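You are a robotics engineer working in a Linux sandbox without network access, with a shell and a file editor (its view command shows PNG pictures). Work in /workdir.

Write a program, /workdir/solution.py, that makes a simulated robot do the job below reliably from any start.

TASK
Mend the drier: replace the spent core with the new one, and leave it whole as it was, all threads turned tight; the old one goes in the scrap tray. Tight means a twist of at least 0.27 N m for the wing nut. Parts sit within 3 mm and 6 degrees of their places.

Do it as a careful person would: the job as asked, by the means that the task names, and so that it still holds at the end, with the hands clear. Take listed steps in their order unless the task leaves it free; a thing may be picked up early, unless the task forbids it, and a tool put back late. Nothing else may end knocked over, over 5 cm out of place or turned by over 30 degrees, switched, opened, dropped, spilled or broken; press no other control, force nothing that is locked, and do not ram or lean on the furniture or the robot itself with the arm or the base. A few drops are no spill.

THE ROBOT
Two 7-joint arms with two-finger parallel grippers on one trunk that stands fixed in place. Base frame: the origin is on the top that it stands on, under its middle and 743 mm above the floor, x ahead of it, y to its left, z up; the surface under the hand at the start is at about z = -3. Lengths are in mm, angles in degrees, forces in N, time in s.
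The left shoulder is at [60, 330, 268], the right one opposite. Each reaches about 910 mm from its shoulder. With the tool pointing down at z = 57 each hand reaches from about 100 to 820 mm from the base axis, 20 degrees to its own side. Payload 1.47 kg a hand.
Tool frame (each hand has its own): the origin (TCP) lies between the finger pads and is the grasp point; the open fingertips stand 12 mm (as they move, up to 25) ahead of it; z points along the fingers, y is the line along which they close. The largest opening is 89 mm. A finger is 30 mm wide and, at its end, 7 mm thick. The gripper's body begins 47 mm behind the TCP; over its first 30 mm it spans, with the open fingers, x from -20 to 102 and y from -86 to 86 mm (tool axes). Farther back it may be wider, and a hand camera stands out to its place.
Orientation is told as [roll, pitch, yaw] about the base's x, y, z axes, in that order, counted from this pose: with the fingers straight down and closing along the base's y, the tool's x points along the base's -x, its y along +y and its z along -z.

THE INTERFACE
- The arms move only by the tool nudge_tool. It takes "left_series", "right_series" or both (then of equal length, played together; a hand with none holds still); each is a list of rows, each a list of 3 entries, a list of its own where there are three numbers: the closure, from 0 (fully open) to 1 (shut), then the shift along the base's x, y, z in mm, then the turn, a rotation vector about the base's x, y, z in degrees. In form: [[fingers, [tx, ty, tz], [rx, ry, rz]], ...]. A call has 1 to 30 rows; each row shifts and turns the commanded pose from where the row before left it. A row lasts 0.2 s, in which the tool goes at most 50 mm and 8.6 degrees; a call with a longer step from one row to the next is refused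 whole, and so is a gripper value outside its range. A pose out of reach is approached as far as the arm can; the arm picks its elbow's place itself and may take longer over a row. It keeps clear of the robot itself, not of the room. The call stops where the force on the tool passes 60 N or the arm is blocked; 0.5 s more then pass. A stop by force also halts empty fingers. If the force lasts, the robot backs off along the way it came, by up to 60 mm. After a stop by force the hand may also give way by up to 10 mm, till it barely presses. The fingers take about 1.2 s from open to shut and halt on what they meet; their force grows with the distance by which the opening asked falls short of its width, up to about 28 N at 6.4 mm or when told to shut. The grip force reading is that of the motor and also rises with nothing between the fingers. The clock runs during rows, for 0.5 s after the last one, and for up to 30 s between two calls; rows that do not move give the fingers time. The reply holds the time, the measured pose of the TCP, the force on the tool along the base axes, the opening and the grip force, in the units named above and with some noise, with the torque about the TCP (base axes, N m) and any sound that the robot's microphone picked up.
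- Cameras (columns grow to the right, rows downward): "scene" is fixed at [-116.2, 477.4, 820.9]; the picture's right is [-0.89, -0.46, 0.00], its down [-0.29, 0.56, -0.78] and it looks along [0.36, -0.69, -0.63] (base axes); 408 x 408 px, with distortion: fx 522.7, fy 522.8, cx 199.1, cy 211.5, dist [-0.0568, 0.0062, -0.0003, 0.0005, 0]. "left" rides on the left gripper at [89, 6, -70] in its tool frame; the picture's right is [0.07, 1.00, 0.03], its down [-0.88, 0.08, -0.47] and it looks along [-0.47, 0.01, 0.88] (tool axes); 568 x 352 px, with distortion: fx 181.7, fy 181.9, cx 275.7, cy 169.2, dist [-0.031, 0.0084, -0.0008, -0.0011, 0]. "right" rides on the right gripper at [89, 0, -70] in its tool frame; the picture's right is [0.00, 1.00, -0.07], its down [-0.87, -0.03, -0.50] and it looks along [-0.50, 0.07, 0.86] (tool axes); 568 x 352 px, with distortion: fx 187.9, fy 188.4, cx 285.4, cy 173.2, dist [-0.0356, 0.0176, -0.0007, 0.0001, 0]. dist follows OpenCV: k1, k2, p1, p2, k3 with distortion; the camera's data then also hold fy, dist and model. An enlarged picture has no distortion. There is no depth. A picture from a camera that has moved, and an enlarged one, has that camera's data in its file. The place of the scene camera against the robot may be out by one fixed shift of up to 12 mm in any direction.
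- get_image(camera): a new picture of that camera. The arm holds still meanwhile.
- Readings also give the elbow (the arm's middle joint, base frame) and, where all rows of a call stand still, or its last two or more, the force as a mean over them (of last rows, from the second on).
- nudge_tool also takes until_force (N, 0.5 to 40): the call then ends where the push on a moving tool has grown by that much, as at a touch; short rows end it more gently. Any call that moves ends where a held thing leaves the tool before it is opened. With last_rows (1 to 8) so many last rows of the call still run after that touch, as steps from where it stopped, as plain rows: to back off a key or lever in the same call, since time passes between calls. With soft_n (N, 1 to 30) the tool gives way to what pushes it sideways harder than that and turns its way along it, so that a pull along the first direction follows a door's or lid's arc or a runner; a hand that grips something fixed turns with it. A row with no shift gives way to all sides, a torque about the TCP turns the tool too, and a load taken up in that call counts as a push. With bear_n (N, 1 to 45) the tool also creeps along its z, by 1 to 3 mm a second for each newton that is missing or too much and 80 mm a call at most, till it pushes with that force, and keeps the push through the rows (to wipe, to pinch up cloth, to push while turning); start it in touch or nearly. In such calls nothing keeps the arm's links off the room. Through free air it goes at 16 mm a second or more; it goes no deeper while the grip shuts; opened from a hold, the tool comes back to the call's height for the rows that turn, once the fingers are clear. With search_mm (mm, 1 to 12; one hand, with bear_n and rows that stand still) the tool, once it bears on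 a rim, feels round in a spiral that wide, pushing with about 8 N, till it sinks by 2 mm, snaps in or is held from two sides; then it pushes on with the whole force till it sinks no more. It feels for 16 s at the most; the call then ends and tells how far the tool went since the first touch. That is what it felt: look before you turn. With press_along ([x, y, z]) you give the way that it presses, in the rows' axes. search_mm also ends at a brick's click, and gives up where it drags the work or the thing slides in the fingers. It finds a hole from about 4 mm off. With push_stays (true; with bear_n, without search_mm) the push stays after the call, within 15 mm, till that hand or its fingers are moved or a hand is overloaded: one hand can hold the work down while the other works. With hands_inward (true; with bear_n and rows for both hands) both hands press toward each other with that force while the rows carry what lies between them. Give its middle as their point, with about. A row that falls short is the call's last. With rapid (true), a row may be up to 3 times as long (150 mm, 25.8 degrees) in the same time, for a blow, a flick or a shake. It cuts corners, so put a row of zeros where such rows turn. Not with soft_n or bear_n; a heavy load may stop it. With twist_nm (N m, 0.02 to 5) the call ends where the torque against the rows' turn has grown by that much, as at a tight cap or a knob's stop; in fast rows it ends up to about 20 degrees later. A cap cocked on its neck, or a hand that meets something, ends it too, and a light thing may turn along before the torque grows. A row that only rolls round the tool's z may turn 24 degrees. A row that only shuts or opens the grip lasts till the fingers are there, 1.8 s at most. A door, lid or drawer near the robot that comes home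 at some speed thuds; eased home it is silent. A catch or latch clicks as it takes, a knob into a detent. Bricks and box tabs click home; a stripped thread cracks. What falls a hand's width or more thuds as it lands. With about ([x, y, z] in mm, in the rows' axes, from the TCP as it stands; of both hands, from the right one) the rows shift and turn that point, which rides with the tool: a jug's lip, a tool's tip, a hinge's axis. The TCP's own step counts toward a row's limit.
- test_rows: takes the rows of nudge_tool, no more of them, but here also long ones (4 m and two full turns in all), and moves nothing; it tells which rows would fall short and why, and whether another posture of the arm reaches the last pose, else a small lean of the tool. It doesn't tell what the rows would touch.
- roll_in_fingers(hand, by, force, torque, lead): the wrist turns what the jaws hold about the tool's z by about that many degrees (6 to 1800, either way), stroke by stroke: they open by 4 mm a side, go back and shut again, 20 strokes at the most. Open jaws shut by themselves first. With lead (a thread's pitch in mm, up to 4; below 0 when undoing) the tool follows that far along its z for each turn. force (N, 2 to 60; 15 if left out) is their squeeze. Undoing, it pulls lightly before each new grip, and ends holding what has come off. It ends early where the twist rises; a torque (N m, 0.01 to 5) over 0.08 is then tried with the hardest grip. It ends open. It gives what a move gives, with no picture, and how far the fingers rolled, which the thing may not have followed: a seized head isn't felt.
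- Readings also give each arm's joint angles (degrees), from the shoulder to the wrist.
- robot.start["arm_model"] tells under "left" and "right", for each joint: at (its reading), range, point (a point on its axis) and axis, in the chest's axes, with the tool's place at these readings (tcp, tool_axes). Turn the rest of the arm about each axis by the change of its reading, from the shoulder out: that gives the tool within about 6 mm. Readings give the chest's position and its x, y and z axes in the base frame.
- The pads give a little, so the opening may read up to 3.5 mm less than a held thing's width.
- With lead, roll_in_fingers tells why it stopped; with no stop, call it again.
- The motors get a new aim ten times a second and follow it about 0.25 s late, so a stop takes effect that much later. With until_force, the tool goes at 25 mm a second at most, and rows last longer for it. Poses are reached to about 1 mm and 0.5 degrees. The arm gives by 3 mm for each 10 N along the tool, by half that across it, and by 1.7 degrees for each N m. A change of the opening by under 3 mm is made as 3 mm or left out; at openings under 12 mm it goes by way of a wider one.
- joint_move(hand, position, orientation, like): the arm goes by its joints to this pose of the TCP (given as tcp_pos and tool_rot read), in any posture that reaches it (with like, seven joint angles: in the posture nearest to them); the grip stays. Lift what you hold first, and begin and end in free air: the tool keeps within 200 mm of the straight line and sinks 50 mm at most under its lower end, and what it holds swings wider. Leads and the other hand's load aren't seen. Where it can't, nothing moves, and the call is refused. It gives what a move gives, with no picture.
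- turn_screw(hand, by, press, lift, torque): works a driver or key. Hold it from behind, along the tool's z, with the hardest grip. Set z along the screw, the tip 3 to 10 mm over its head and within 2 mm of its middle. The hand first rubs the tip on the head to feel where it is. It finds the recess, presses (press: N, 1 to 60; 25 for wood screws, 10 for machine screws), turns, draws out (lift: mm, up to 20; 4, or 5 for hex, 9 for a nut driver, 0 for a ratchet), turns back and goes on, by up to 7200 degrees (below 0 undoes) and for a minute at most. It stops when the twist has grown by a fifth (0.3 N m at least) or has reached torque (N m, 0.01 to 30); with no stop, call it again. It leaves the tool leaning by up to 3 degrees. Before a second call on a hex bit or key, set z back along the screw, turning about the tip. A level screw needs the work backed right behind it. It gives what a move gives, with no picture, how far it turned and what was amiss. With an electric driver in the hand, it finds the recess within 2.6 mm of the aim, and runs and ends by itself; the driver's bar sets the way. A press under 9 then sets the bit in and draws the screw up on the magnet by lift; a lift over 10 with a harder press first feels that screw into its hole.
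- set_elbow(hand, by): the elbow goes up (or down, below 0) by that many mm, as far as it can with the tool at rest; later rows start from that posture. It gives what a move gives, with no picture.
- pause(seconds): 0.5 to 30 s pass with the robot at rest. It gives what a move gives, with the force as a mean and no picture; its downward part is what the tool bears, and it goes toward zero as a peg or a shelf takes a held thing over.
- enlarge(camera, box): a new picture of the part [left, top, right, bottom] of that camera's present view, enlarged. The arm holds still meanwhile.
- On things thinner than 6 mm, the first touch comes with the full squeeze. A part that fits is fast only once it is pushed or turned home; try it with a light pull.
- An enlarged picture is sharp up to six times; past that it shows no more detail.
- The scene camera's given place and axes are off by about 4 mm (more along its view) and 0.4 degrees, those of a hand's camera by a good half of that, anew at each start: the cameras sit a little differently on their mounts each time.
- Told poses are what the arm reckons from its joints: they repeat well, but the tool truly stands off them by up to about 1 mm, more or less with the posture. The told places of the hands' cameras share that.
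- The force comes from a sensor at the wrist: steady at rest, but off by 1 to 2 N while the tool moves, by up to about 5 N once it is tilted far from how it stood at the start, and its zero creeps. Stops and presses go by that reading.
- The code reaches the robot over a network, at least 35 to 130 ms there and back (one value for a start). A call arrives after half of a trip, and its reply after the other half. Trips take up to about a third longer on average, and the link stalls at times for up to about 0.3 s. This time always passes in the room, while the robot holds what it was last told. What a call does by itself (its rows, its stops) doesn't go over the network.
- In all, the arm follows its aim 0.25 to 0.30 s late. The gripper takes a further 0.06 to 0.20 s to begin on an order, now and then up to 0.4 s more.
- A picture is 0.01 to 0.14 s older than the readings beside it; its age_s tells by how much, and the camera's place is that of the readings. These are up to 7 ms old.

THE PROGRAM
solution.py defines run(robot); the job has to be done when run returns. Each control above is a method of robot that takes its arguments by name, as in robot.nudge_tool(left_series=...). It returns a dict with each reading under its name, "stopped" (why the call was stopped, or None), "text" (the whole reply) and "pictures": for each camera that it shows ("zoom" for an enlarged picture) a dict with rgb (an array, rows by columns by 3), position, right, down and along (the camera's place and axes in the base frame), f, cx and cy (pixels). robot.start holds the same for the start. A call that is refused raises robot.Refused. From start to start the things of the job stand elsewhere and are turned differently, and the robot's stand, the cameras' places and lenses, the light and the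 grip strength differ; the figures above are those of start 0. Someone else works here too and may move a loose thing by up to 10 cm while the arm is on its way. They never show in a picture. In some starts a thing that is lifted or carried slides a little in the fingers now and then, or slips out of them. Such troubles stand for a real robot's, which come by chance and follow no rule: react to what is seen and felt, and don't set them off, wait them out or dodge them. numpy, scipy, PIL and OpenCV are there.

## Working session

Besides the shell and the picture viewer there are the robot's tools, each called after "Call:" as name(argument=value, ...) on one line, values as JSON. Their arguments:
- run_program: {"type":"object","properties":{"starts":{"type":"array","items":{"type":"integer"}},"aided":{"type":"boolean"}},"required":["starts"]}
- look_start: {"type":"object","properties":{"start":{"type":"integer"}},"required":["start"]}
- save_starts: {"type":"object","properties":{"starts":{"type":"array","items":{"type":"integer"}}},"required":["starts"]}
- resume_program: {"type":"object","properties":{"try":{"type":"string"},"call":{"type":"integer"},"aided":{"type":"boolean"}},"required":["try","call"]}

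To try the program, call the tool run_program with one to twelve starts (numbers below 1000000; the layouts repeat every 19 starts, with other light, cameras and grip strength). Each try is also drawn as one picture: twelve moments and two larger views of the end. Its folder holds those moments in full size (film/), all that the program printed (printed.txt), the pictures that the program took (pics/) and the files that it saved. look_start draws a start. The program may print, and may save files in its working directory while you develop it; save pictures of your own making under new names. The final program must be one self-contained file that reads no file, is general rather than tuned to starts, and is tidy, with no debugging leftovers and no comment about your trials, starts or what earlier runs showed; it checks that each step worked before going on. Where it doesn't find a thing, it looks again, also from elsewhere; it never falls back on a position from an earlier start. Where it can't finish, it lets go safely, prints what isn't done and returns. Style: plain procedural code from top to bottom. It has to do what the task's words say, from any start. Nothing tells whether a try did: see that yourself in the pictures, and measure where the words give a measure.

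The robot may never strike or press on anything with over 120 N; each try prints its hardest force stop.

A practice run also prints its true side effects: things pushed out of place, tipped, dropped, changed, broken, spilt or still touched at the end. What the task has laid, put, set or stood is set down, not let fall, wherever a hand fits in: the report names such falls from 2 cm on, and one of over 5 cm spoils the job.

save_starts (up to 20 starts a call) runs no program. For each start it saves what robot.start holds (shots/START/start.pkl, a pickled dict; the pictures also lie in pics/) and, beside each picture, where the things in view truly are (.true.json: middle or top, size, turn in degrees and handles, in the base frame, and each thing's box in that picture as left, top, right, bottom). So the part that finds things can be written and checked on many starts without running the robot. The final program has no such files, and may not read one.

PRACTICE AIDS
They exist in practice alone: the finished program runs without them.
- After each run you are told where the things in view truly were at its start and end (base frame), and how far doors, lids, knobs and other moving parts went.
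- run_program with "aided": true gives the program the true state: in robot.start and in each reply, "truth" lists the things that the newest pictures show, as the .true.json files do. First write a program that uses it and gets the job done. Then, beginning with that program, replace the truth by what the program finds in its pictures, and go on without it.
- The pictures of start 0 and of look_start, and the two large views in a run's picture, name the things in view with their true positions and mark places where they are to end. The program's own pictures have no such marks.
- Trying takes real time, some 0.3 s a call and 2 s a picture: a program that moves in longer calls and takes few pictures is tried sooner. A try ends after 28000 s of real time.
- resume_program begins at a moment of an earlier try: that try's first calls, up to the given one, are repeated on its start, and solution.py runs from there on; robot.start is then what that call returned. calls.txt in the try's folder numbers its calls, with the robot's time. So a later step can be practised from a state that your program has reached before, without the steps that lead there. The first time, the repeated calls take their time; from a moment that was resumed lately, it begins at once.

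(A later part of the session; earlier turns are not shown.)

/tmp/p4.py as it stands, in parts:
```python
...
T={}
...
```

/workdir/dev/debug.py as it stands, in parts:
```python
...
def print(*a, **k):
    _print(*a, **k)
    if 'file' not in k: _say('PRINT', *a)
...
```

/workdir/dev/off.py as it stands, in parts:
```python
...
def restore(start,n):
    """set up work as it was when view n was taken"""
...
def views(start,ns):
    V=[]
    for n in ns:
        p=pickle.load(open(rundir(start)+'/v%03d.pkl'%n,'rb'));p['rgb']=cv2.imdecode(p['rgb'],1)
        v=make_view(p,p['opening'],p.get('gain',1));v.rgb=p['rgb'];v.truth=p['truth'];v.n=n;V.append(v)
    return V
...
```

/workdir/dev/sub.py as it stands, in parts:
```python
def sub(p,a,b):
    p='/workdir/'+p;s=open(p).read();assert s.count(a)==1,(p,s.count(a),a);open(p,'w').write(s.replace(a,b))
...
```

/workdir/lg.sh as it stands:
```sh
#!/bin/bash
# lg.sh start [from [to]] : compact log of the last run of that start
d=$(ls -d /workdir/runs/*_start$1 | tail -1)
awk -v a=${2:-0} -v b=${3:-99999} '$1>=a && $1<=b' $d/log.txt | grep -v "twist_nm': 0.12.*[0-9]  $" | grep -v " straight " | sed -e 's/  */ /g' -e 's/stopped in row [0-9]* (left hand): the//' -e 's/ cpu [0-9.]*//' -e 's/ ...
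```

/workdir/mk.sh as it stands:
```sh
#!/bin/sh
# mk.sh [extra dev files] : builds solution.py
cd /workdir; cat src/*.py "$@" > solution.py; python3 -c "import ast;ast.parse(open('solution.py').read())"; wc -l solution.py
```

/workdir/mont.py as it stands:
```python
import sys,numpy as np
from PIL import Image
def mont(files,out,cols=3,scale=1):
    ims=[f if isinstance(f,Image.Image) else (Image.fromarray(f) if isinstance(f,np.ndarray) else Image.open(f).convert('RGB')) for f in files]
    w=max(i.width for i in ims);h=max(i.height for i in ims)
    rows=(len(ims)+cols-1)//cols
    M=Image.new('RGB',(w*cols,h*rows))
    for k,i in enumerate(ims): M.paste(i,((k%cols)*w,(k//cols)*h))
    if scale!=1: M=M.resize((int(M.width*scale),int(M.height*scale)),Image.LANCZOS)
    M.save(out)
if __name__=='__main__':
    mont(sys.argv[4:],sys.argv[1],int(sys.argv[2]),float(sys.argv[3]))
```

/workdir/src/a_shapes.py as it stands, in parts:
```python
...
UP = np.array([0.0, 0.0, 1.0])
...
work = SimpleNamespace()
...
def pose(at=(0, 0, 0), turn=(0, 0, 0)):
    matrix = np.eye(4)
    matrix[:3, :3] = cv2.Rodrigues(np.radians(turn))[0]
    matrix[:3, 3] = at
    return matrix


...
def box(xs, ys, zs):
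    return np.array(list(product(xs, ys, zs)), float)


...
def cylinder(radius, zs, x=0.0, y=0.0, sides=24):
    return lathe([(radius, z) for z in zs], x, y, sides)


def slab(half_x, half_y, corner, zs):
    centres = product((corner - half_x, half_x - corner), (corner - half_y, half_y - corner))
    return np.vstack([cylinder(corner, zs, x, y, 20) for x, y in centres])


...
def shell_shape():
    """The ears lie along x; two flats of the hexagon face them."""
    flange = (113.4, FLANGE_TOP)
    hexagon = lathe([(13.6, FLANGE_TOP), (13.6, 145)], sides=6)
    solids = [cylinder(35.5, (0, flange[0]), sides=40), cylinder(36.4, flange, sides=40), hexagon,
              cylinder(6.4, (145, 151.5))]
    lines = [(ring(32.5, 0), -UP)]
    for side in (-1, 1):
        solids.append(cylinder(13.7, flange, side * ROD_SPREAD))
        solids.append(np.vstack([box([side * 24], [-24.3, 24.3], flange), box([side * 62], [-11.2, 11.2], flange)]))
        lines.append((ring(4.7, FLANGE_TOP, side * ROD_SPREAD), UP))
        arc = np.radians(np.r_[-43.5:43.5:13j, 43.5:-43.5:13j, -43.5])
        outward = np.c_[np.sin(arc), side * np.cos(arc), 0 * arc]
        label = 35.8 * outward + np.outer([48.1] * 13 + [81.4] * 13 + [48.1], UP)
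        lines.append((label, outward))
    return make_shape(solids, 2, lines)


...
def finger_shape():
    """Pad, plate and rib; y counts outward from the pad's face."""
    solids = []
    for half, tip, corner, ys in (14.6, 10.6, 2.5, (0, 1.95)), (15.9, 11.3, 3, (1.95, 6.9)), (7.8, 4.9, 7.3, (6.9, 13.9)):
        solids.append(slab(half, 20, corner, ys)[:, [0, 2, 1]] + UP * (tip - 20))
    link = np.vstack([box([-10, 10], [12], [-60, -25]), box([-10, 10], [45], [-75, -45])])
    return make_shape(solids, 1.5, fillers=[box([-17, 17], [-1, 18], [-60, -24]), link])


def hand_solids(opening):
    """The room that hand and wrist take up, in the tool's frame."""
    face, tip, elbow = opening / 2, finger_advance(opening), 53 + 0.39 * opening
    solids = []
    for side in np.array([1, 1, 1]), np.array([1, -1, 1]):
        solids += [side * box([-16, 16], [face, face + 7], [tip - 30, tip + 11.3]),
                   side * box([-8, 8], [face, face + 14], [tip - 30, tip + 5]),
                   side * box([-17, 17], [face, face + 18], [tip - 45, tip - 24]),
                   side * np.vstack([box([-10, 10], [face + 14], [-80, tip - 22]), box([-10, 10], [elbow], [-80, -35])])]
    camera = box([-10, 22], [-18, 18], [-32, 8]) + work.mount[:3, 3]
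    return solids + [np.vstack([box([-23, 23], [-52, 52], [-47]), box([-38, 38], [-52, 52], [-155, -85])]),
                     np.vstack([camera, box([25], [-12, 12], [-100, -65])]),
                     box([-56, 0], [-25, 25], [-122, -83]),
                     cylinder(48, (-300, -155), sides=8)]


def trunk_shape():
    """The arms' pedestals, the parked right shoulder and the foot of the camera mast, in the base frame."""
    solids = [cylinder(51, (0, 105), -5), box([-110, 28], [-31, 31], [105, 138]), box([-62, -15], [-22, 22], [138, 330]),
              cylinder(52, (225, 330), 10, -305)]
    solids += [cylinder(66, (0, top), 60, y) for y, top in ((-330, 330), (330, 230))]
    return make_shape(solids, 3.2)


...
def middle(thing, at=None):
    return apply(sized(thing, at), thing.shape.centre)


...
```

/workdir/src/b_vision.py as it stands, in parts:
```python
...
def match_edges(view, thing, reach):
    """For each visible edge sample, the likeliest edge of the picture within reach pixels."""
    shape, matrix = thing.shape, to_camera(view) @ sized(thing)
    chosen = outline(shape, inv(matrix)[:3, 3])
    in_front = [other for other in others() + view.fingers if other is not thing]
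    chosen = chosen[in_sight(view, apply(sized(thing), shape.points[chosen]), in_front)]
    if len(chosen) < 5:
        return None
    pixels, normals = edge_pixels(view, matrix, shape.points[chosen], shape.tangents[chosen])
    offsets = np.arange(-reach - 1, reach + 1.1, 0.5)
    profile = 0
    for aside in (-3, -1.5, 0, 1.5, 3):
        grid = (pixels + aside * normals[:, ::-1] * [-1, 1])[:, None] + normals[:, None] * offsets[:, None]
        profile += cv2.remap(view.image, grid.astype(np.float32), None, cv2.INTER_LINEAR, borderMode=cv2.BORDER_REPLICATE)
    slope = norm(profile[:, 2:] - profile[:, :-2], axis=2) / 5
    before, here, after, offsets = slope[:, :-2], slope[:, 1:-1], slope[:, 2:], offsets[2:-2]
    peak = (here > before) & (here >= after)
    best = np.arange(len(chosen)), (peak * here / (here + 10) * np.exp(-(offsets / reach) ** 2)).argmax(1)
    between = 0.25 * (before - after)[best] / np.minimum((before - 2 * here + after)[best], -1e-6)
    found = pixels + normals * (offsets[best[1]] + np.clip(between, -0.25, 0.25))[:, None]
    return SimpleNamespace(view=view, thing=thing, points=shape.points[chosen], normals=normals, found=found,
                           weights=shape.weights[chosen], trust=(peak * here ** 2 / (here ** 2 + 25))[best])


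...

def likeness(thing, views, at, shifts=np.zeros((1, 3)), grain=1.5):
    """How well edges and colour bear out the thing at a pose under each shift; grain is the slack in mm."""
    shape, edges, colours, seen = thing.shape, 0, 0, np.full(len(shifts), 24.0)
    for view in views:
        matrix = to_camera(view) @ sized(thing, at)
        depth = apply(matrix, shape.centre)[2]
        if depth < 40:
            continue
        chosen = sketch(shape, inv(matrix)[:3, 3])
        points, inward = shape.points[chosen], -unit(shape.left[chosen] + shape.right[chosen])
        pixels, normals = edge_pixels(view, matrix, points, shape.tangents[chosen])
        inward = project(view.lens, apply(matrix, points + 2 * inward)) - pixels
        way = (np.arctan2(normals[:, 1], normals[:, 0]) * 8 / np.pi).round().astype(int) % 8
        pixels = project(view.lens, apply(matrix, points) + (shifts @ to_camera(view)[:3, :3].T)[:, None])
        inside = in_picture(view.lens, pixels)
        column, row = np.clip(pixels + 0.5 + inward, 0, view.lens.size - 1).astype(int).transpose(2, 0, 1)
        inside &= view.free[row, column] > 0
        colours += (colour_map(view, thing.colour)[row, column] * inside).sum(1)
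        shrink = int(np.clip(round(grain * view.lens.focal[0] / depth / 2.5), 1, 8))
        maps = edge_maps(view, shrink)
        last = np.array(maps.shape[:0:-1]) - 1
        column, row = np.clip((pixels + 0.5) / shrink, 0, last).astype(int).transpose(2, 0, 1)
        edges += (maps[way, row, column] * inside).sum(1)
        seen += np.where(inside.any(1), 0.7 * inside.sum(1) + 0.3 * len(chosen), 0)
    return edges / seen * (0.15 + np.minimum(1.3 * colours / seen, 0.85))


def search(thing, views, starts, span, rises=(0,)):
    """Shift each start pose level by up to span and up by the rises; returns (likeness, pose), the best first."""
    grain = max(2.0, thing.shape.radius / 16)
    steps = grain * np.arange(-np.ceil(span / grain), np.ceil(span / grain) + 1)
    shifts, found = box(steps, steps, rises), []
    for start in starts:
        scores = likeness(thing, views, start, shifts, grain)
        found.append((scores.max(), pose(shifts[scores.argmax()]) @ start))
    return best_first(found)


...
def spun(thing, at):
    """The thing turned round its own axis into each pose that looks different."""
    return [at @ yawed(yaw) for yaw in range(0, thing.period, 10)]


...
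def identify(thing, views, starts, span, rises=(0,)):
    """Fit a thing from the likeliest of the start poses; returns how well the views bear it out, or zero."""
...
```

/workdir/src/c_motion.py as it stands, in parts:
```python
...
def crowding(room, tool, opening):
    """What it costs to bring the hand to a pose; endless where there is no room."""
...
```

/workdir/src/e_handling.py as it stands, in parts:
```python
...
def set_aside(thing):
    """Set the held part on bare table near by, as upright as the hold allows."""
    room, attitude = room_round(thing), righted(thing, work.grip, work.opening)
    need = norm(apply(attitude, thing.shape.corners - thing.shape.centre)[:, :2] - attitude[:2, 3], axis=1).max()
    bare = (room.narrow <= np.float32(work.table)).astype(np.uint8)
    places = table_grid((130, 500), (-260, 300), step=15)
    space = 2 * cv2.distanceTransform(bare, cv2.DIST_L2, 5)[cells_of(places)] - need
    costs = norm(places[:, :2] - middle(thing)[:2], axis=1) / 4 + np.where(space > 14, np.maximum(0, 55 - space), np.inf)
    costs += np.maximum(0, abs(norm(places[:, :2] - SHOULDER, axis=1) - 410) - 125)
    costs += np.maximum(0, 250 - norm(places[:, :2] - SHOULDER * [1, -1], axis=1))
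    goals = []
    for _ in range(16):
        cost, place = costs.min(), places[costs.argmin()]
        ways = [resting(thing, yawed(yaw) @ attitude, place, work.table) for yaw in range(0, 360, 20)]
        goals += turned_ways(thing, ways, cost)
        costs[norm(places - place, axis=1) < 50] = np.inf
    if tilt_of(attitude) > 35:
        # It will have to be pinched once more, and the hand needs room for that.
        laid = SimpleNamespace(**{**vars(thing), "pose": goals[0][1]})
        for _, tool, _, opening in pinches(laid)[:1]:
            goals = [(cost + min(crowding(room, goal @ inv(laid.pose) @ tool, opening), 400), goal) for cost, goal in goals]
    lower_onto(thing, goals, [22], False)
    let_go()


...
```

```bash
cd /workdir && cat > /tmp/t.py <<'E'
exec(open('/workdir/dev/off.py').read())
import re
for d in sorted(glob.glob('runs/02[13]_start*')):
    s=d[5:];o=[]
    for l in open(d+'/log.txt'):
        m=re.search(r'identify -> 0\.[1-9]\d* scrap tray .* true \[(.*?)\].* v(\d+)-(\d+)',l)
        if not m or m[2]==m[3]: continue
        restore(s,int(m[2]));V=[v for v in views(s,range(int(m[2]),int(m[3])+1)) if v.lens.dist is None];t=work.tray
        for x in work.things: x.in_doubt=False
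        r=identify(t,V,spun(t,t.pose),10,(-4,0,4));o.append('%.2f %s %.1f'%(r,(middle(t)-np.array(m[1].split(','),float))[:2],t.pose[2,3]-work.table))
    print(s,*o,sep=' | ')
E
python3 /tmp/t.py
```

```text
021_start304 | 0.22 [-1.2  1.7] 0.4 | 0.23 [-1.2  1.8] -0.3 | 0.24 [-1.2  1.7] -0.0 | 0.33 [-0.5 -1.5] 0.6 | 0.36 [-0.8 -1.4] 0.5
021_start305 | 0.30 [ 0.3 -2.4] 0.7 | 0.32 [-0.1 -0.3] -0.3
021_start306 | 0.33 [-1.8 -2.6] -1.1 | 0.42 [-0.8 -2.5] 0.4 | 0.38 [-0.9 -2.7] 0.1
021_start307 | 0.18 [0.6 0.8] 0.5 | 0.35 [0.3 2.1] 0.1 | 0.30 [0.5 2.2] 1.0
021_start308 | 0.41 [ 2.3 -1.1] 0.0 | 0.30 [ 2.4 -1.9] 1.8 | 0.29 [ 2.5 -1.7] 1.7
021_start309 | 0.19 [1.4 0.7] 0.0 | 0.21 [ 2.2 -0.1] -1.1
021_start310 | 0.30 [-2.1 -3.6] 0.4 | 0.21 [-2.4 -2. ] -0.1
021_start311 | 0.26 [-1.5 -1.3] 1.1 | 0.33 [-2.8 -2.6] 0.8 | 0.36 [-1.5 -1.2] 0.4 | 0.35 [-1.4 -1.3] 0.5
021_start312 | 0.32 [ 0.7 -0.3] 1.1 | 0.30 [ 0.7 -0.7] 2.1
021_start313 | 0.34 [ 0.4 -1. ] 0.4 | 0.31 [ 0.1 -0.4] 0.4
021_start314 | 0.21 [ 1.9 -5.7] 1.3 | 0.15 [0.9 2.1] -1.4 | 0.18 [ 2.5 -6.3] 2.2
021_start315 | 0.29 [ 0.6 -2.7] 0.8 | 0.31 [ 0.4 -2.7] 0.6
023_start316 | 0.20 [1.5 2.3] -0.8 | 0.16 [0.3 2.6] 0.0
023_start317 | 0.24 [-0.2 -1.6] 1.1 | 0.24 [-0.4 -1.8] 1.3
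023_start318 | 0.28 [-1.5 -5.2] 1.6
023_start319 | 0.30 [-1.5 -2.7] 1.4 | 0.34 [-1.7 -2.8] 0.8
023_start320 | 0.30 [0.7 1.9] 2.6 | 0.25 [-0.4 -4.8] 2.0
023_start321 | 0.24 [1.6 1.2] 0.1 | 0.28 [ 2.2 -3.1] 0.4
023_start322 | 0.32 [-0.5  0.2] 0.5 | 0.40 [0.2 0. ] 0.4 | 0.34 [ 0.1 -0.1] 0.7
023_start323 | 0.39 [-0.5 -0.4] -0.1 | 0.39 [ 0.  -0.4] 0.2
023_start324 | 0.32 [ 0.5 -0.8] 1.3 | 0.34 [ 0.4 -0.1] 1.5
023_start325 | 0.27 [ 0.1 -0.9] 0.4 | 0.31 [ 0.4 -0.5] 0.5 | 0.36 [ 0.3 -0.8] 0.2 | 0.32 [ 0.1 -0.8] 0.5
023_start326 | 0.29 [-0.6 -0.6] 1.1 | 0.23 [-0.9 -0.6] 1.3 | 0.31 [-0.9 -0.5] 0.3
023_start327 | 0.38 [0.7 0.2] 1.3 | 0.36 [-1.2  1.8] 0.5
```

```bash
cd /workdir && ./mk.sh && awk 'length>120{print FILENAME": "FNR": "length}' src/*.py; cat > dev/lint.py <<'E'
import ast,re,builtins
src=open('/workdir/solution.py').read();T=ast.parse(src)
top=[n.name for n in T.body if isinstance(n,(ast.FunctionDef,ast.ClassDef))]
for n in T.body:
    if isinstance(n,ast.Assign): top+=[x.id for t in n.targets for x in ast.walk(t) if isinstance(x,ast.Name)]
    if isinstance(n,(ast.Import,ast.ImportFrom)): top+=[a.asname or a.name for a in n.names]
loads={x.id for x in ast.walk(T) if isinstance(x,ast.Name) and isinstance(x.ctx,ast.Load)}
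print('unused top',[n for n in top if n not in loads],'dups',[n for n in set(top) if top.count(n)>1])
for f in T.body:
    if isinstance(f,ast.FunctionDef):
        st={x.id for x in ast.walk(f) if isinstance(x,ast.Name) and isinstance(x.ctx,ast.Store)}|{a.arg for a in ast.walk(f) if isinstance(a,ast.arg)}|{x.name for x in ast.walk(f) if isinstance(x,(ast.FunctionDef,ast.ExceptHandler)) and x is not f and x.name}
        ld={x.id for x in ast.walk(f) if isinstance(x,ast.Name) and isinstance(x.ctx,ast.Load)}
        a,b,c=st-ld-{'_'},ld-st-set(top)-set(dir(builtins)),st&set(top)
        if a or b or c: print(f.name,'unused',a or '','undefined',b or '','shadows',c or '')
at=[(x.attr,type(x.ctx).__name__) for x in ast.walk(T) if isinstance(x,ast.Attribute)]
print('attrs never read',{a for a,c in at if c=='Store'}-{a for a,c in at if c=='Load'})
E
python3 dev/lint.py
```

```text
1744 solution.py
src/a_shapes.py: 265: 122
src/a_shapes.py: 279: 121
src/a_shapes.py: 289: 121
src/b_vision.py: 89: 122
src/e_handling.py: 207: 121
src/e_handling.py: 220: 124
unused top ['run'] dups []
shell_shape unused  undefined  shadows {'outward'}
match_edges unused  undefined  shadows {'between'}
likeness unused  undefined  shadows {'row', 'depth'}
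attrs never read set()
```

```bash
cd /workdir && cat > /tmp/p.py <<'E'
import sys;sys.path.insert(0,'dev')
from sub import *
A,B,C,D,E=['src/'+x for x in ('a_shapes.py','b_vision.py','c_motion.py','d_survey.py','e_handling.py')]
sub(A,'''    solids = []
    for half, tip, corner, ys in (14.6, 10.6, 2.5, (0, 1.95)), (15.9, 11.3, 3, (1.95, 6.9)), (7.8, 4.9, 7.3, (6.9, 13.9)):
        solids.append(slab(half, 20, corner, ys)[:, [0, 2, 1]] + UP * (tip - 20))
''','''    layers = (14.6, 10.6, 2.5, (0, 1.95)), (15.9, 11.3, 3, (1.95, 6.9)), (7.8, 4.9, 7.3, (6.9, 13.9))
    solids = [slab(half, 20, corner, ys)[:, [0, 2, 1]] + UP * (tip - 20) for half, tip, corner, ys in layers]
''')
sub(A,"face, tip, elbow = opening","face, tip, knee = opening")
sub(A,"box([-10, 10], [elbow], [-80, -35])","box([-10, 10], [knee], [-80, -35])")
sub(A,'''    solids = [cylinder(51, (0, 105), -5), box([-110, 28], [-31, 31], [105, 138]), box([-62, -15], [-22, 22], [138, 330]),
              cylinder(52, (225, 330), 10, -305)]''','''    solids = [cylinder(51, (0, 105), -5), box([-110, 28], [-31, 31], [105, 138]),
              box([-62, -15], [-22, 22], [138, 330]), cylinder(52, (225, 330), 10, -305)]''')
sub(A,'''        outward = np.c_[np.sin(arc), side * np.cos(arc), 0 * arc]
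        label = 35.8 * outward + np.outer([48.1] * 13 + [81.4] * 13 + [48.1], UP)
        lines.append((label, outward))''','''        normals = np.c_[np.sin(arc), side * np.cos(arc), 0 * arc]
        label = 35.8 * normals + np.outer([48.1] * 13 + [81.4] * 13 + [48.1], UP)
        lines.append((label, normals))''')
sub(B,"cv2.remap(view.image, grid.astype(np.float32), None,","cv2.remap(view.image, np.float32(grid), None,")
sub(B,"    between = 0.25 *","    fraction = 0.25 *")
sub(B,"np.clip(between, -0.25, 0.25)","np.clip(fraction, -0.25, 0.25)")
s=open(B).read();i=s.index('def likeness');j=s.index('def search');import re
s=s[:i]+re.sub(r'\bdepth\b','away',re.sub(r'\brow\b','line',s[i:j]))+s[j:];open(B,'w').write(s)
sub(E,'''    costs = norm(places[:, :2] - middle(thing)[:2], axis=1) / 4 + np.where(space > 14, np.maximum(0, 55 - space), np.inf)
''','''    costs = np.where(space > 14, np.maximum(0, 55 - space), np.inf)
    costs += norm(places[:, :2] - middle(thing)[:2], axis=1) / 4
''')
sub(E,'''            goals = [(cost + min(crowding(room, goal @ inv(laid.pose) @ tool, opening), 400), goal) for cost, goal in goals]
''','''            pinch = inv(laid.pose) @ tool
            goals = [(cost + min(crowding(room, goal @ pinch, opening), 400), goal) for cost, goal in goals]
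''')
E
python3 /tmp/p.py; ./mk.sh; python3 dev/lint.py; awk 'length>120{print FILENAME": "FNR": "length}' src/*.py; python3 /tmp/t.py | head -2; cp -r src old/src_v7; ./mk.sh dev/debug.py
```

```text
1745 solution.py
unused top ['run'] dups []
attrs never read set()
021_start304 | 0.22 [-1.2  1.7] 0.4 | 0.23 [-1.2  1.8] -0.3 | 0.24 [-1.2  1.7] -0.0 | 0.33 [-0.5 -1.5] 0.6 | 0.36 [-0.8 -1.4] 0.5
021_start305 | 0.30 [ 0.3 -2.4] 0.7 | 0.32 [-0.1 -0.3] -0.3
1839 solution.py
```

Call:
run_program(starts=[318,328,329,330,331,332,333,334,335,336,338,339], aided=true)

```text
start 318: the program ran to its end; ended at 1008 s after 673 calls; force stops 0; side effects: none; picture: runs/024_start318/film.png
truly, at the start (base frame, mm): new core middle [100.0, -42.0, 38.0], turned 151.0 degrees; drier shell middle [254.0, -97.0, 108.0], turned -92.0 degrees; wing nut middle [256.0, -37.0, 164.0], turned -92.0 degrees; wing nut middle [252.0, -156.0, 165.0], turned -69.0 degrees; scrap tray top [262.0, 138.0, 1.0], turned -106.0 degrees; leaflet middle [420.0, -275.0, 131.0], turned -93.0 degrees; scrap tray middle [262.0, 138.0, 14.0], turned -106.0 degrees
truly, at the end (base frame, mm): drier shell middle [254.0, -97.0, 108.0], turned -92.0 degrees; wing nut middle [256.0, -37.0, 164.0], turned -147.0 degrees; wing nut middle [252.0, -156.0, 164.0], turned 6.0 degrees; spent core middle [259.0, 140.0, 42.0], turned -81.0 degrees; scrap tray top [262.0, 138.0, 1.0], turned -106.0 degrees; leaflet middle [420.0, -275.0, 131.0], turned -93.0 degrees
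The drier is mended.

start 328: the program ran to its end; ended at 909 s after 602 calls; force stops 0; side effects: none; picture: runs/024_start328/film.png
truly, at the start (base frame, mm): new core middle [121.0, -25.0, 34.0], turned 81.0 degrees; drier shell middle [278.0, -36.0, 106.0], turned -86.0 degrees; wing nut middle [274.0, 25.0, 166.0], turned -102.0 degrees; wing nut middle [282.0, -98.0, 166.0], turned 42.0 degrees; scrap tray top [304.0, 218.0, -5.0], turned -71.0 degrees; leaflet middle [534.0, -202.0, 126.0], turned -76.0 degrees; scrap tray middle [304.0, 218.0, 9.0], turned -71.0 degrees
truly, at the end (base frame, mm): drier shell middle [279.0, -37.0, 106.0], turned -86.0 degrees; wing nut middle [274.0, 25.0, 164.0], turned 32.0 degrees; wing nut middle [282.0, -98.0, 164.0], turned 20.0 degrees; spent core middle [303.0, 220.0, 38.0], turned -80.0 degrees; scrap tray top [304.0, 218.0, -5.0], turned -71.0 degrees; leaflet middle [534.0, -202.0, 126.0], turned -76.0 degrees
The drier is mended.

start 329: the program ran to its end; ended at 1054 s after 695 calls; force stops 0; side effects: none; picture: runs/024_start329/film.png
truly, at the start (base frame, mm): new core middle [260.0, -168.0, 37.0], turned 17.0 degrees; drier shell middle [306.0, -5.0, 108.0], turned -96.0 degrees; wing nut middle [312.0, 55.0, 165.0], turned -96.0 degrees; wing nut middle [300.0, -65.0, 166.0], turned -81.0 degrees; scrap tray top [249.0, 299.0, 0.0], turned -90.0 degrees; leaflet middle [542.0, -288.0, 126.0], turned -90.0 degrees
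truly, at the end (base frame, mm): drier shell middle [307.0, -5.0, 108.0], turned -96.0 degrees; wing nut middle [312.0, 55.0, 165.0], turned -47.0 degrees; wing nut middle [300.0, -65.0, 165.0], turned -81.0 degrees; spent core middle [249.0, 299.0, 41.0], turned -80.0 degrees; scrap tray top [249.0, 299.0, 0.0], turned -90.0 degrees
Mishap: the wing nut has slipped.
The drier is mended.

start 330: the program ran to its end; ended at 959 s after 641 calls; force stops 0; side effects: none; picture: runs/024_start330/film.png
truly, at the start (base frame, mm): new core middle [124.0, -155.0, 38.0], turned 23.0 degrees; drier shell middle [275.0, -88.0, 108.0], turned -90.0 degrees; wing nut middle [275.0, -29.0, 166.0], turned 35.0 degrees; wing nut middle [275.0, -148.0, 164.0], turned -90.0 degrees; scrap tray top [199.0, 151.0, 1.0], turned -137.0 degrees; leaflet middle [506.0, -259.0, 133.0], turned -100.0 degrees; scrap tray middle [199.0, 151.0, 14.0], turned -137.0 degrees
truly, at the end (base frame, mm): drier shell middle [276.0, -88.0, 108.0], turned -90.0 degrees; wing nut middle [275.0, -29.0, 164.0], turned 111.0 degrees; wing nut middle [275.0, -148.0, 164.0], turned -116.0 degrees; spent core middle [199.0, 151.0, 42.0], turned -80.0 degrees; scrap tray top [199.0, 151.0, 1.0], turned -137.0 degrees
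The drier is mended.

start 331: the program ran to its end; ended at 937 s after 628 calls; force stops 0; side effects: none; picture: runs/024_start331/film.png
truly, at the start (base frame, mm): new core middle [201.0, -180.0, 30.0], turned -115.0 degrees; drier shell middle [303.0, -58.0, 97.0], turned -97.0 degrees; wing nut middle [310.0, -2.0, 151.0], turned -158.0 degrees; wing nut middle [296.0, -115.0, 152.0], turned 122.0 degrees; scrap tray top [396.0, 209.0, -5.0], turned -101.0 degrees; scrap tray middle [396.0, 209.0, 8.0], turned -101.0 degrees; leaflet middle [431.0, -481.0, 118.0], turned -115.0 degrees
truly, at the end (base frame, mm): drier shell middle [302.0, -59.0, 97.0], turned -97.0 degrees; wing nut middle [310.0, -2.0, 150.0], turned -48.0 degrees; wing nut middle [296.0, -115.0, 150.0], turned 90.0 degrees; spent core middle [397.0, 210.0, 34.0], turned -80.0 degrees; scrap tray top [396.0, 209.0, -5.0], turned -101.0 degrees; leaflet middle [431.0, -481.0, 118.0], turned -115.0 degrees
The drier is mended.

start 332: the program ran to its end; ended at 1050 s after 693 calls; force stops 0; side effects: none; picture: runs/024_start332/film.png
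truly, at the start (base frame, mm): new core middle [83.0, -137.0, 38.0], turned 137.0 degrees; drier shell middle [245.0, -89.0, 108.0], turned -89.0 degrees; wing nut middle [244.0, -30.0, 164.0], turned -157.0 degrees; wing nut middle [245.0, -148.0, 163.0], turned -89.0 degrees; scrap tray top [213.0, 185.0, 1.0], turned -39.0 degrees; leaflet middle [466.0, -427.0, 132.0], turned -100.0 degrees; scrap tray middle [213.0, 185.0, 14.0], turned -39.0 degrees
truly, at the end (base frame, mm): drier shell middle [245.0, -90.0, 108.0], turned -89.0 degrees; wing nut middle [244.0, -30.0, 163.0], turned 98.0 degrees; wing nut middle [245.0, -148.0, 163.0], turned 68.0 degrees; spent core middle [214.0, 185.0, 42.0], turned -80.0 degrees; scrap tray top [213.0, 185.0, 1.0], turned -39.0 degrees
Mishap: the shell has slipped.
The drier is mended.

start 333: the program ran to its end; ended at 1247 s after 906 calls; force stops 0; side effects: none; picture: runs/024_start333/film.png
truly, at the start (base frame, mm): new core middle [46.0, -218.0, 39.0], turned -98.0 degrees; drier shell middle [152.0, -111.0, 110.0], turned -97.0 degrees; wing nut middle [159.0, -52.0, 166.0], turned -97.0 degrees; wing nut middle [144.0, -171.0, 168.0], turned 113.0 degrees; scrap tray top [138.0, 148.0, 1.0], turned -66.0 degrees; leaflet middle [380.0, -367.0, 124.0], turned -117.0 degrees
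truly, at the end (base frame, mm): drier shell middle [152.0, -112.0, 110.0], turned -97.0 degrees; wing nut middle [159.0, -52.0, 166.0], turned -34.0 degrees; wing nut middle [144.0, -171.0, 166.0], turned 54.0 degrees; spent core middle [139.0, 148.0, 43.0], turned -101.0 degrees; scrap tray top [138.0, 148.0, 1.0], turned -66.0 degrees; leaflet middle [380.0, -367.0, 124.0], turned -117.0 degrees
Mishap: the new core has been moved.
The drier is mended.

start 334: the program ran to its end; ended at 1010 s after 688 calls; force stops 0; side effects: none; picture: runs/024_start334/film.png
truly, at the start (base frame, mm): new core middle [96.0, -220.0, 30.0], turned -114.0 degrees; drier shell middle [245.0, -95.0, 95.0], turned -93.0 degrees; wing nut middle [249.0, -40.0, 146.0], turned -93.0 degrees; wing nut middle [242.0, -150.0, 148.0], turned -27.0 degrees; scrap tray top [304.0, 161.0, -4.0], turned -90.0 degrees; scrap tray middle [304.0, 161.0, 10.0], turned -90.0 degrees; leaflet middle [457.0, -477.0, 125.0], turned -93.0 degrees
truly, at the end (base frame, mm): drier shell middle [245.0, -96.0, 95.0], turned -93.0 degrees; wing nut middle [249.0, -40.0, 146.0], turned -17.0 degrees; wing nut middle [242.0, -150.0, 146.0], turned -22.0 degrees; spent core middle [304.0, 160.0, 34.0], turned -87.0 degrees; scrap tray top [304.0, 161.0, -4.0], turned -90.0 degrees; leaflet middle [457.0, -477.0, 125.0], turned -93.0 degrees
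Mishap: the new core has been moved.
The drier is mended.

start 335: the program ran to its end; ended at 1081 s after 756 calls; force stops 0; side effects: none; picture: runs/024_start335/film.png
truly, at the start (base frame, mm): new core middle [445.0, 14.0, 36.0], turned 29.0 degrees; drier shell middle [325.0, 8.0, 104.0], turned -86.0 degrees; wing nut middle [321.0, 66.0, 158.0], turned -86.0 degrees; wing nut middle [329.0, -50.0, 159.0], turned -78.0 degrees; scrap tray top [445.0, 299.0, 0.0], turned -63.0 degrees; leaflet middle [534.0, -286.0, 123.0], turned -107.0 degrees; scrap tray middle [445.0, 299.0, 13.0], turned -63.0 degrees
truly, at the end (base frame, mm): drier shell middle [326.0, 8.0, 104.0], turned -86.0 degrees; wing nut middle [321.0, 66.0, 158.0], turned -17.0 degrees; wing nut middle [329.0, -50.0, 158.0], turned -126.0 degrees; spent core middle [445.0, 301.0, 40.0], turned -81.0 degrees; scrap tray top [447.0, 298.0, 0.0], turned -63.0 degrees
Mishap: the wing nut is not where it was.
The drier is mended.

start 336: the program ran to its end; ended at 966 s after 653 calls; force stops 0; side effects: none; picture: runs/024_start336/film.png
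truly, at the start (base frame, mm): new core middle [147.0, -220.0, 32.0], turned -79.0 degrees; drier shell middle [282.0, -25.0, 100.0], turned -94.0 degrees; wing nut middle [285.0, 32.0, 154.0], turned -94.0 degrees; wing nut middle [278.0, -83.0, 154.0], turned -94.0 degrees; scrap tray top [444.0, 176.0, -3.0], turned -100.0 degrees; scrap tray middle [444.0, 176.0, 9.0], turned -100.0 degrees; leaflet middle [502.0, -418.0, 131.0], turned -106.0 degrees
truly, at the end (base frame, mm): drier shell middle [282.0, -26.0, 100.0], turned -94.0 degrees; wing nut middle [278.0, -83.0, 154.0], turned -28.0 degrees; spent core middle [444.0, 177.0, 36.0], turned -80.0 degrees; scrap tray top [444.0, 176.0, -4.0], turned -100.0 degrees
The drier is mended.

start 338: the program ran to its end; ended at 954 s after 671 calls; force stops 0; side effects: none; picture: runs/024_start338/film.png
truly, at the start (base frame, mm): new core middle [253.0, -313.0, 40.0], turned -24.0 degrees; drier shell middle [333.0, -104.0, 113.0], turned -85.0 degrees; wing nut middle [328.0, -43.0, 173.0], turned 106.0 degrees; wing nut middle [339.0, -166.0, 171.0], turned -85.0 degrees; scrap tray top [421.0, 125.0, 1.0], turned -99.0 degrees; leaflet middle [522.0, -329.0, 121.0], turned -93.0 degrees; scrap tray middle [421.0, 125.0, 14.0], turned -99.0 degrees
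truly, at the end (base frame, mm): drier shell middle [333.0, -105.0, 113.0], turned -86.0 degrees; wing nut middle [328.0, -43.0, 171.0], turned 41.0 degrees; wing nut middle [339.0, -166.0, 171.0], turned 144.0 degrees; spent core middle [420.0, 125.0, 44.0], turned -81.0 degrees; scrap tray top [421.0, 125.0, 1.0], turned -99.0 degrees; scrap tray middle [421.0, 125.0, 14.0], turned -99.0 degrees
The drier is mended.

start 339: the program ran to its end; ended at 942 s after 605 calls; force stops 0; side effects: none; picture: runs/024_start339/film.png
truly, at the start (base frame, mm): new core middle [259.0, -305.0, 35.0], turned -72.0 degrees; drier shell middle [275.0, -93.0, 108.0], turned -91.0 degrees; wing nut middle [277.0, -31.0, 168.0], turned -133.0 degrees; wing nut middle [274.0, -154.0, 165.0], turned -91.0 degrees; scrap tray top [334.0, 187.0, -3.0], turned -95.0 degrees; leaflet middle [533.0, -299.0, 130.0], turned -97.0 degrees
truly, at the end (base frame, mm): drier shell middle [275.0, -94.0, 108.0], turned -91.0 degrees; wing nut middle [277.0, -31.0, 165.0], turned 70.0 degrees; wing nut middle [274.0, -154.0, 165.0], turned 53.0 degrees; spent core middle [333.0, 182.0, 39.0], turned -80.0 degrees; scrap tray top [334.0, 187.0, -3.0], turned -95.0 degrees
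The drier is mended.
```

```bash
cd /workdir && for s in 329 332 333 334 335; do echo "== $s"; W=190 ./lg.sh $s | grep -B4 -A4 "Mishap" ; done; grep -h "MOVED" runs/024_*/log.txt | cut -c1-150; grep -h END runs/024_*/log.txt
```

```text
== 329
 709.8 still_there -> True wing nut [385.2 159.2 8.6] foot -4.1 yaw 59.9 tilt 0.5 | true [385, 159, 8] foot -4.0 yaw -120.0 tilt 0 v80-80 q 0.92 l 0.35 c469
 714.9 pick -> None wing nut [385.2 159.2 8.6] foot -4.1 yaw 59.9 tilt 0.5 | true [385, 159, 8] foot -4.0 yaw -120.0 tilt 0 v78-80 c473
 714.9 tool [385.4 159. 34.6] yaw -120 lean [-0.3 0.3] wrist 86 w 5.2
 717.1 . {} [357.8, 120.3, 142.2] -95.7 F [-1.0, -0.8, 0.4] Tz 0.0 w 0.0 the held thing left the tool; the comman 
 720.9 PRINT Mishap: the wing nut has slipped.
 731.2 identify -> 0.22 shell [307.5 -5.3 110.6] foot 37.1 yaw 84.4 tilt 0.3 | true [307, -5, 109] foot 37.0 yaw -96.0 tilt 0 v81-82 q 0.87 l 0.25 c484
 749.3 identify -> 0.22 scrap tray [247.8 299.3 10.1] foot -7.0 yaw 90.1 tilt 0.0 | true [249, 299, 14] foot -4.0 yaw -90.0 tilt 0 v83-84 q 0.65 l 0.35 c495
 762.1 identify -> 0.3 spent core [248.9 298.8 40.2] foot -1.5 yaw 99.7 tilt 0.3 | true [249, 299, 41] foot 0.0 yaw -80.0 tilt 0 v85-86 q 0.75 l 0.40 c505
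 771.5 identify -> 0.32 wing nut [300.5 -64.6 165.1] foot 152.4 yaw 100.1 tilt 0.2 | true [300, -65, 165] foot 152.0 yaw -80.0 tilt 0 v87-88 q 0.89 l 0.36 c513
== 332
 346.0 still_there -> True shell [244.7 -88.9 109.8] foot 38.3 yaw 90.6 tilt 0.0 | true [245, -89, 108] foot 38.0 yaw -89.0 tilt 0 v32-32 q 0.82 l 0.27 c210
 351.4 pick -> None shell [244.7 -88.9 109.8] foot 38.3 yaw 90.6 tilt 0.0 | true [245, -89, 108] foot 38.0 yaw -89.0 tilt 0 v31-32 c214
 351.4 tool [244.9 -88.9 179. ] yaw -180 lean [-0.3 0.2] wrist 66 w 22.4
 353.7 . {} [244.8, -88.6, 259.9] -179.7 F [0.1, -0.4, -0.4] Tz -0.01 w 0.0 the held thing left the tool; the comman 
 357.7 PRINT Mishap: the shell has slipped.
 403.9 identify -> 0.29 shell [244.1 -89.5 109.2] foot 37.7 yaw 90.7 tilt 0.2 | true [244, -90, 108] foot 38.0 yaw -89.0 tilt 0 v37-38 q 0.88 l 0.32 c235
 412.0 identify -> 0.29 shell [244.2 -89.8 109.9] foot 38.5 yaw 90.8 tilt 0.1 | true [244, -90, 108] foot 38.0 yaw -89.0 tilt 0 v39-40 q 0.88 l 0.33 c241
 412.0 hunt -> True shell [244.2 -89.8 109.9] foot 38.5 yaw 90.8 tilt 0.1 | true [244, -90, 108] foot 38.0 yaw -89.0 tilt 0 v33-40 c241
 420.9 identify -> 0.34 scrap tray [213.2 184.8 13.8] foot -2.1 yaw 140.6 tilt 0.0 | true [213, 185, 14] foot -3.0 yaw -39.0 tilt 0 v41-42 q 0.89 l 0.38 c249
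== 333
 514.7 tool [138.4 148.3 77.7] yaw 100 lean [0.2 -0.3] wrist -13 w 52.9
 524.4 identify -> 0.33 spent core [138.1 148.7 42.5] foot 1.1 yaw 80.1 tilt 0.4 | true [139, 148, 43] foot 1.0 yaw -101.0 tilt 0 v52-53 q 0.78 l 0.42 c343
 535.9 MOVED new core [[46.0, -218.0, 39.0]] [35.0, -160.0, 39.0] -98.0 0
 535.9 identify -> 0.16 new core [35.4 -170.3 34.8] foot -6.5 yaw -0.0 tilt 1.7 | true [35, -160, 39] foot -3.0 yaw -98.0 tilt 0 v55-55 q 0.69 l 0.24 c349
 535.9 PRINT Mishap: the new core has been moved.
 542.7 MOVED new core [[35.0, -160.0, 39.0]] [27.0, -123.0, 39.0] -99.0 0
 548.0 identify -> 0.24 shell [415.6 -4.9 69.9] foot -3.0 yaw 100.4 tilt 0.1 | true [415, -6, 68] foot -3.0 yaw -80.0 tilt 0 v56-57 q 0.83 l 0.29 c358
 557.5 identify -> 0.38 scrap tray [137.3 148.5 13.9] foot -2.8 yaw 114.6 tilt 0.0 | true [138, 148, 15] foot -3.0 yaw -66.0 tilt 0 v58-59 q 0.92 l 0.41 c366
 569.9 identify -> 0.0 new core [35.4 -170.3 38.9] foot -2.5 yaw -0.0 tilt 1.7 | true [27, -123, 39] foot -3.0 yaw -99.0 tilt 0 v60-61 q 0.15 l 0.01 c374
== 334
 434.0 tool [303.5 160.9 69.4] yaw 90 lean [-0.3 0.2] wrist -50 w 47.3
 442.9 identify -> 0.32 spent core [303.7 159.9 33.2] foot -4.8 yaw 99.8 tilt 0.6 | true [304, 160, 34] foot -4.0 yaw -87.0 tilt 0 v53-54 q 0.80 l 0.40 c286
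 454.1 MOVED new core [[96.0, -220.0, 30.0]] [162.0, -220.0, 30.0] -114.0 0
 454.1 identify -> 0.23 new core [155.2 -222.3 26.3] foot -11.7 yaw 0.9 tilt 1.8 | true [162, -220, 30] foot -8.0 yaw -114.0 tilt 0 v56-56 q 0.86 l 0.27 c292
 454.1 PRINT Mishap: the new core has been moved.
 460.7 MOVED new core [[162.0, -220.0, 30.0]] [187.0, -220.0, 30.0] -114.0 0
 465.4 identify -> 0.26 shell [489.5 9.4 58. ] foot -9.0 yaw 99.8 tilt 0.1 | true [490, 9, 57] foot -8.0 yaw -80.0 tilt 0 v57-58 q 0.86 l 0.30 c301
 468.4 identify -> 0.0 shell [489.5 9.4 58. ] foot -9.0 yaw 99.8 tilt 0.1 | true [490, 9, 57] foot -8.0 yaw -80.0 tilt 0 v59-59 q 0.34 l 0.01 c304
 474.4 identify -> 0.38 scrap tray [303.8 161. 9.4] foot -8.0 yaw 90.0 tilt 0.0 | true [304, 161, 10] foot -8.0 yaw -90.0 tilt 0 v60-61 q 0.90 l 0.42 c310
== 335
 693.9 identify -> 0.29 wing nut [329.3 -49. 158.4] foot 146.3 yaw 54.3 tilt 0.5 | true [329, -50, 158] foot 146.0 yaw -126.0 tilt 0 v77-78 q 0.84 l 0.34 c469
 699.4 MOVED wing nut [[326.0, 190.0, 8.0], [329.0, -50.0, 158.0]] [339.0, 235.0, 8.0] 80.0 0
 701.5 MOVED wing nut [[339.0, 235.0, 8.0], [329.0, -50.0, 158.0]] [348.0, 264.0, 8.0] 81.0 0
 701.5 still_there -> False wing nut [326.1 190.4 8.4] foot -3.7 yaw -99.5 tilt 0.1 | true [348, 264, 8] foot -4.0 yaw 81.0 tilt 0 v81-81 q 0.00 l 0.00 c476
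 701.5 PRINT Mishap: the wing nut is not where it was.
 712.7 identify -> 0.23 shell [326.1 8.8 106.7] foot 36.7 yaw 94.1 tilt 0.5 | true [326, 8, 104] foot 36.0 yaw -86.0 tilt 0 v82-83 q 0.82 l 0.28 c484
 724.9 identify -> 0.3 scrap tray [445.5 300.5 13.3] foot -3.1 yaw 26.9 tilt 0.0 | true [447, 298, 13] foot -4.0 yaw -63.0 tilt 0 v84-85 q 0.86 l 0.35 c492
 729.8 identify -> 0.28 spent core [444.7 301.3 39.7] foot 0.0 yaw 100.7 tilt 0.7 | true [445, 301, 40] foot 0.0 yaw -81.0 tilt 0 v86-87 q 0.71 l 0.39 c498
 739.3 identify -> 0.33 wing nut [329.5 -48.7 158.2] foot 146.1 yaw 54.2 tilt 0.6 | true [329, -50, 158] foot 146.0 yaw -126.0 tilt 0 v88-89 q 0.89 l 0.37 c506
  81.3  MOVED new core [[124.0, -155.0, 38.0]] [122.0, -90.0, 38.0] 24.0 0
  84.9  MOVED new core [[122.0, -90.0, 38.0]] [122.0, -77.0, 38.0] 24.0 0
 535.9   MOVED new core [[46.0, -218.0, 39.0]] [35.0, -160.0, 39.0] -98.0 0
 542.7  MOVED new core [[35.0, -160.0, 39.0]] [27.0, -123.0, 39.0] -99.0 0
 454.1   MOVED new core [[96.0, -220.0, 30.0]] [162.0, -220.0, 30.0] -114.0 0
 460.7  MOVED new core [[162.0, -220.0, 30.0]] [187.0, -220.0, 30.0] -114.0 0
 699.4    MOVED wing nut [[326.0, 190.0, 8.0], [329.0, -50.0, 158.0]] [339.0, 235.0, 8.0] 80.0 0
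 701.5     MOVED wing nut [[339.0, 235.0, 8.0], [329.0, -50.0, 158.0]] [348.0, 264.0, 8.0] 81.0 0
1008.0  END real 1291 cpu 99 pictures 107
 908.8  END real 1222 cpu 92 pictures 100
1053.7  END real 1413 cpu 141 pictures 116
 958.8  END real 1334 cpu 107 pictures 109
 936.9  END real 1290 cpu 96 pictures 99
1050.0  END real 1404 cpu 135 pictures 116
1247.2  END real 1643 cpu 118 pictures 131
1010.4  END real 1391 cpu 120 pictures 129
1081.2  END real 1458 cpu 140 pictures 120
 965.5  END real 1342 cpu 94 pictures 97
 954.2  END real 1349 cpu 97 pictures 99
 941.7  END real 1222 cpu 94 pictures 99
```

```bash
cd /workdir && ./mk.sh && grep -c -i "debug\|truth\|pickle\|open(" solution.py
```

```text
1745 solution.py
0
```

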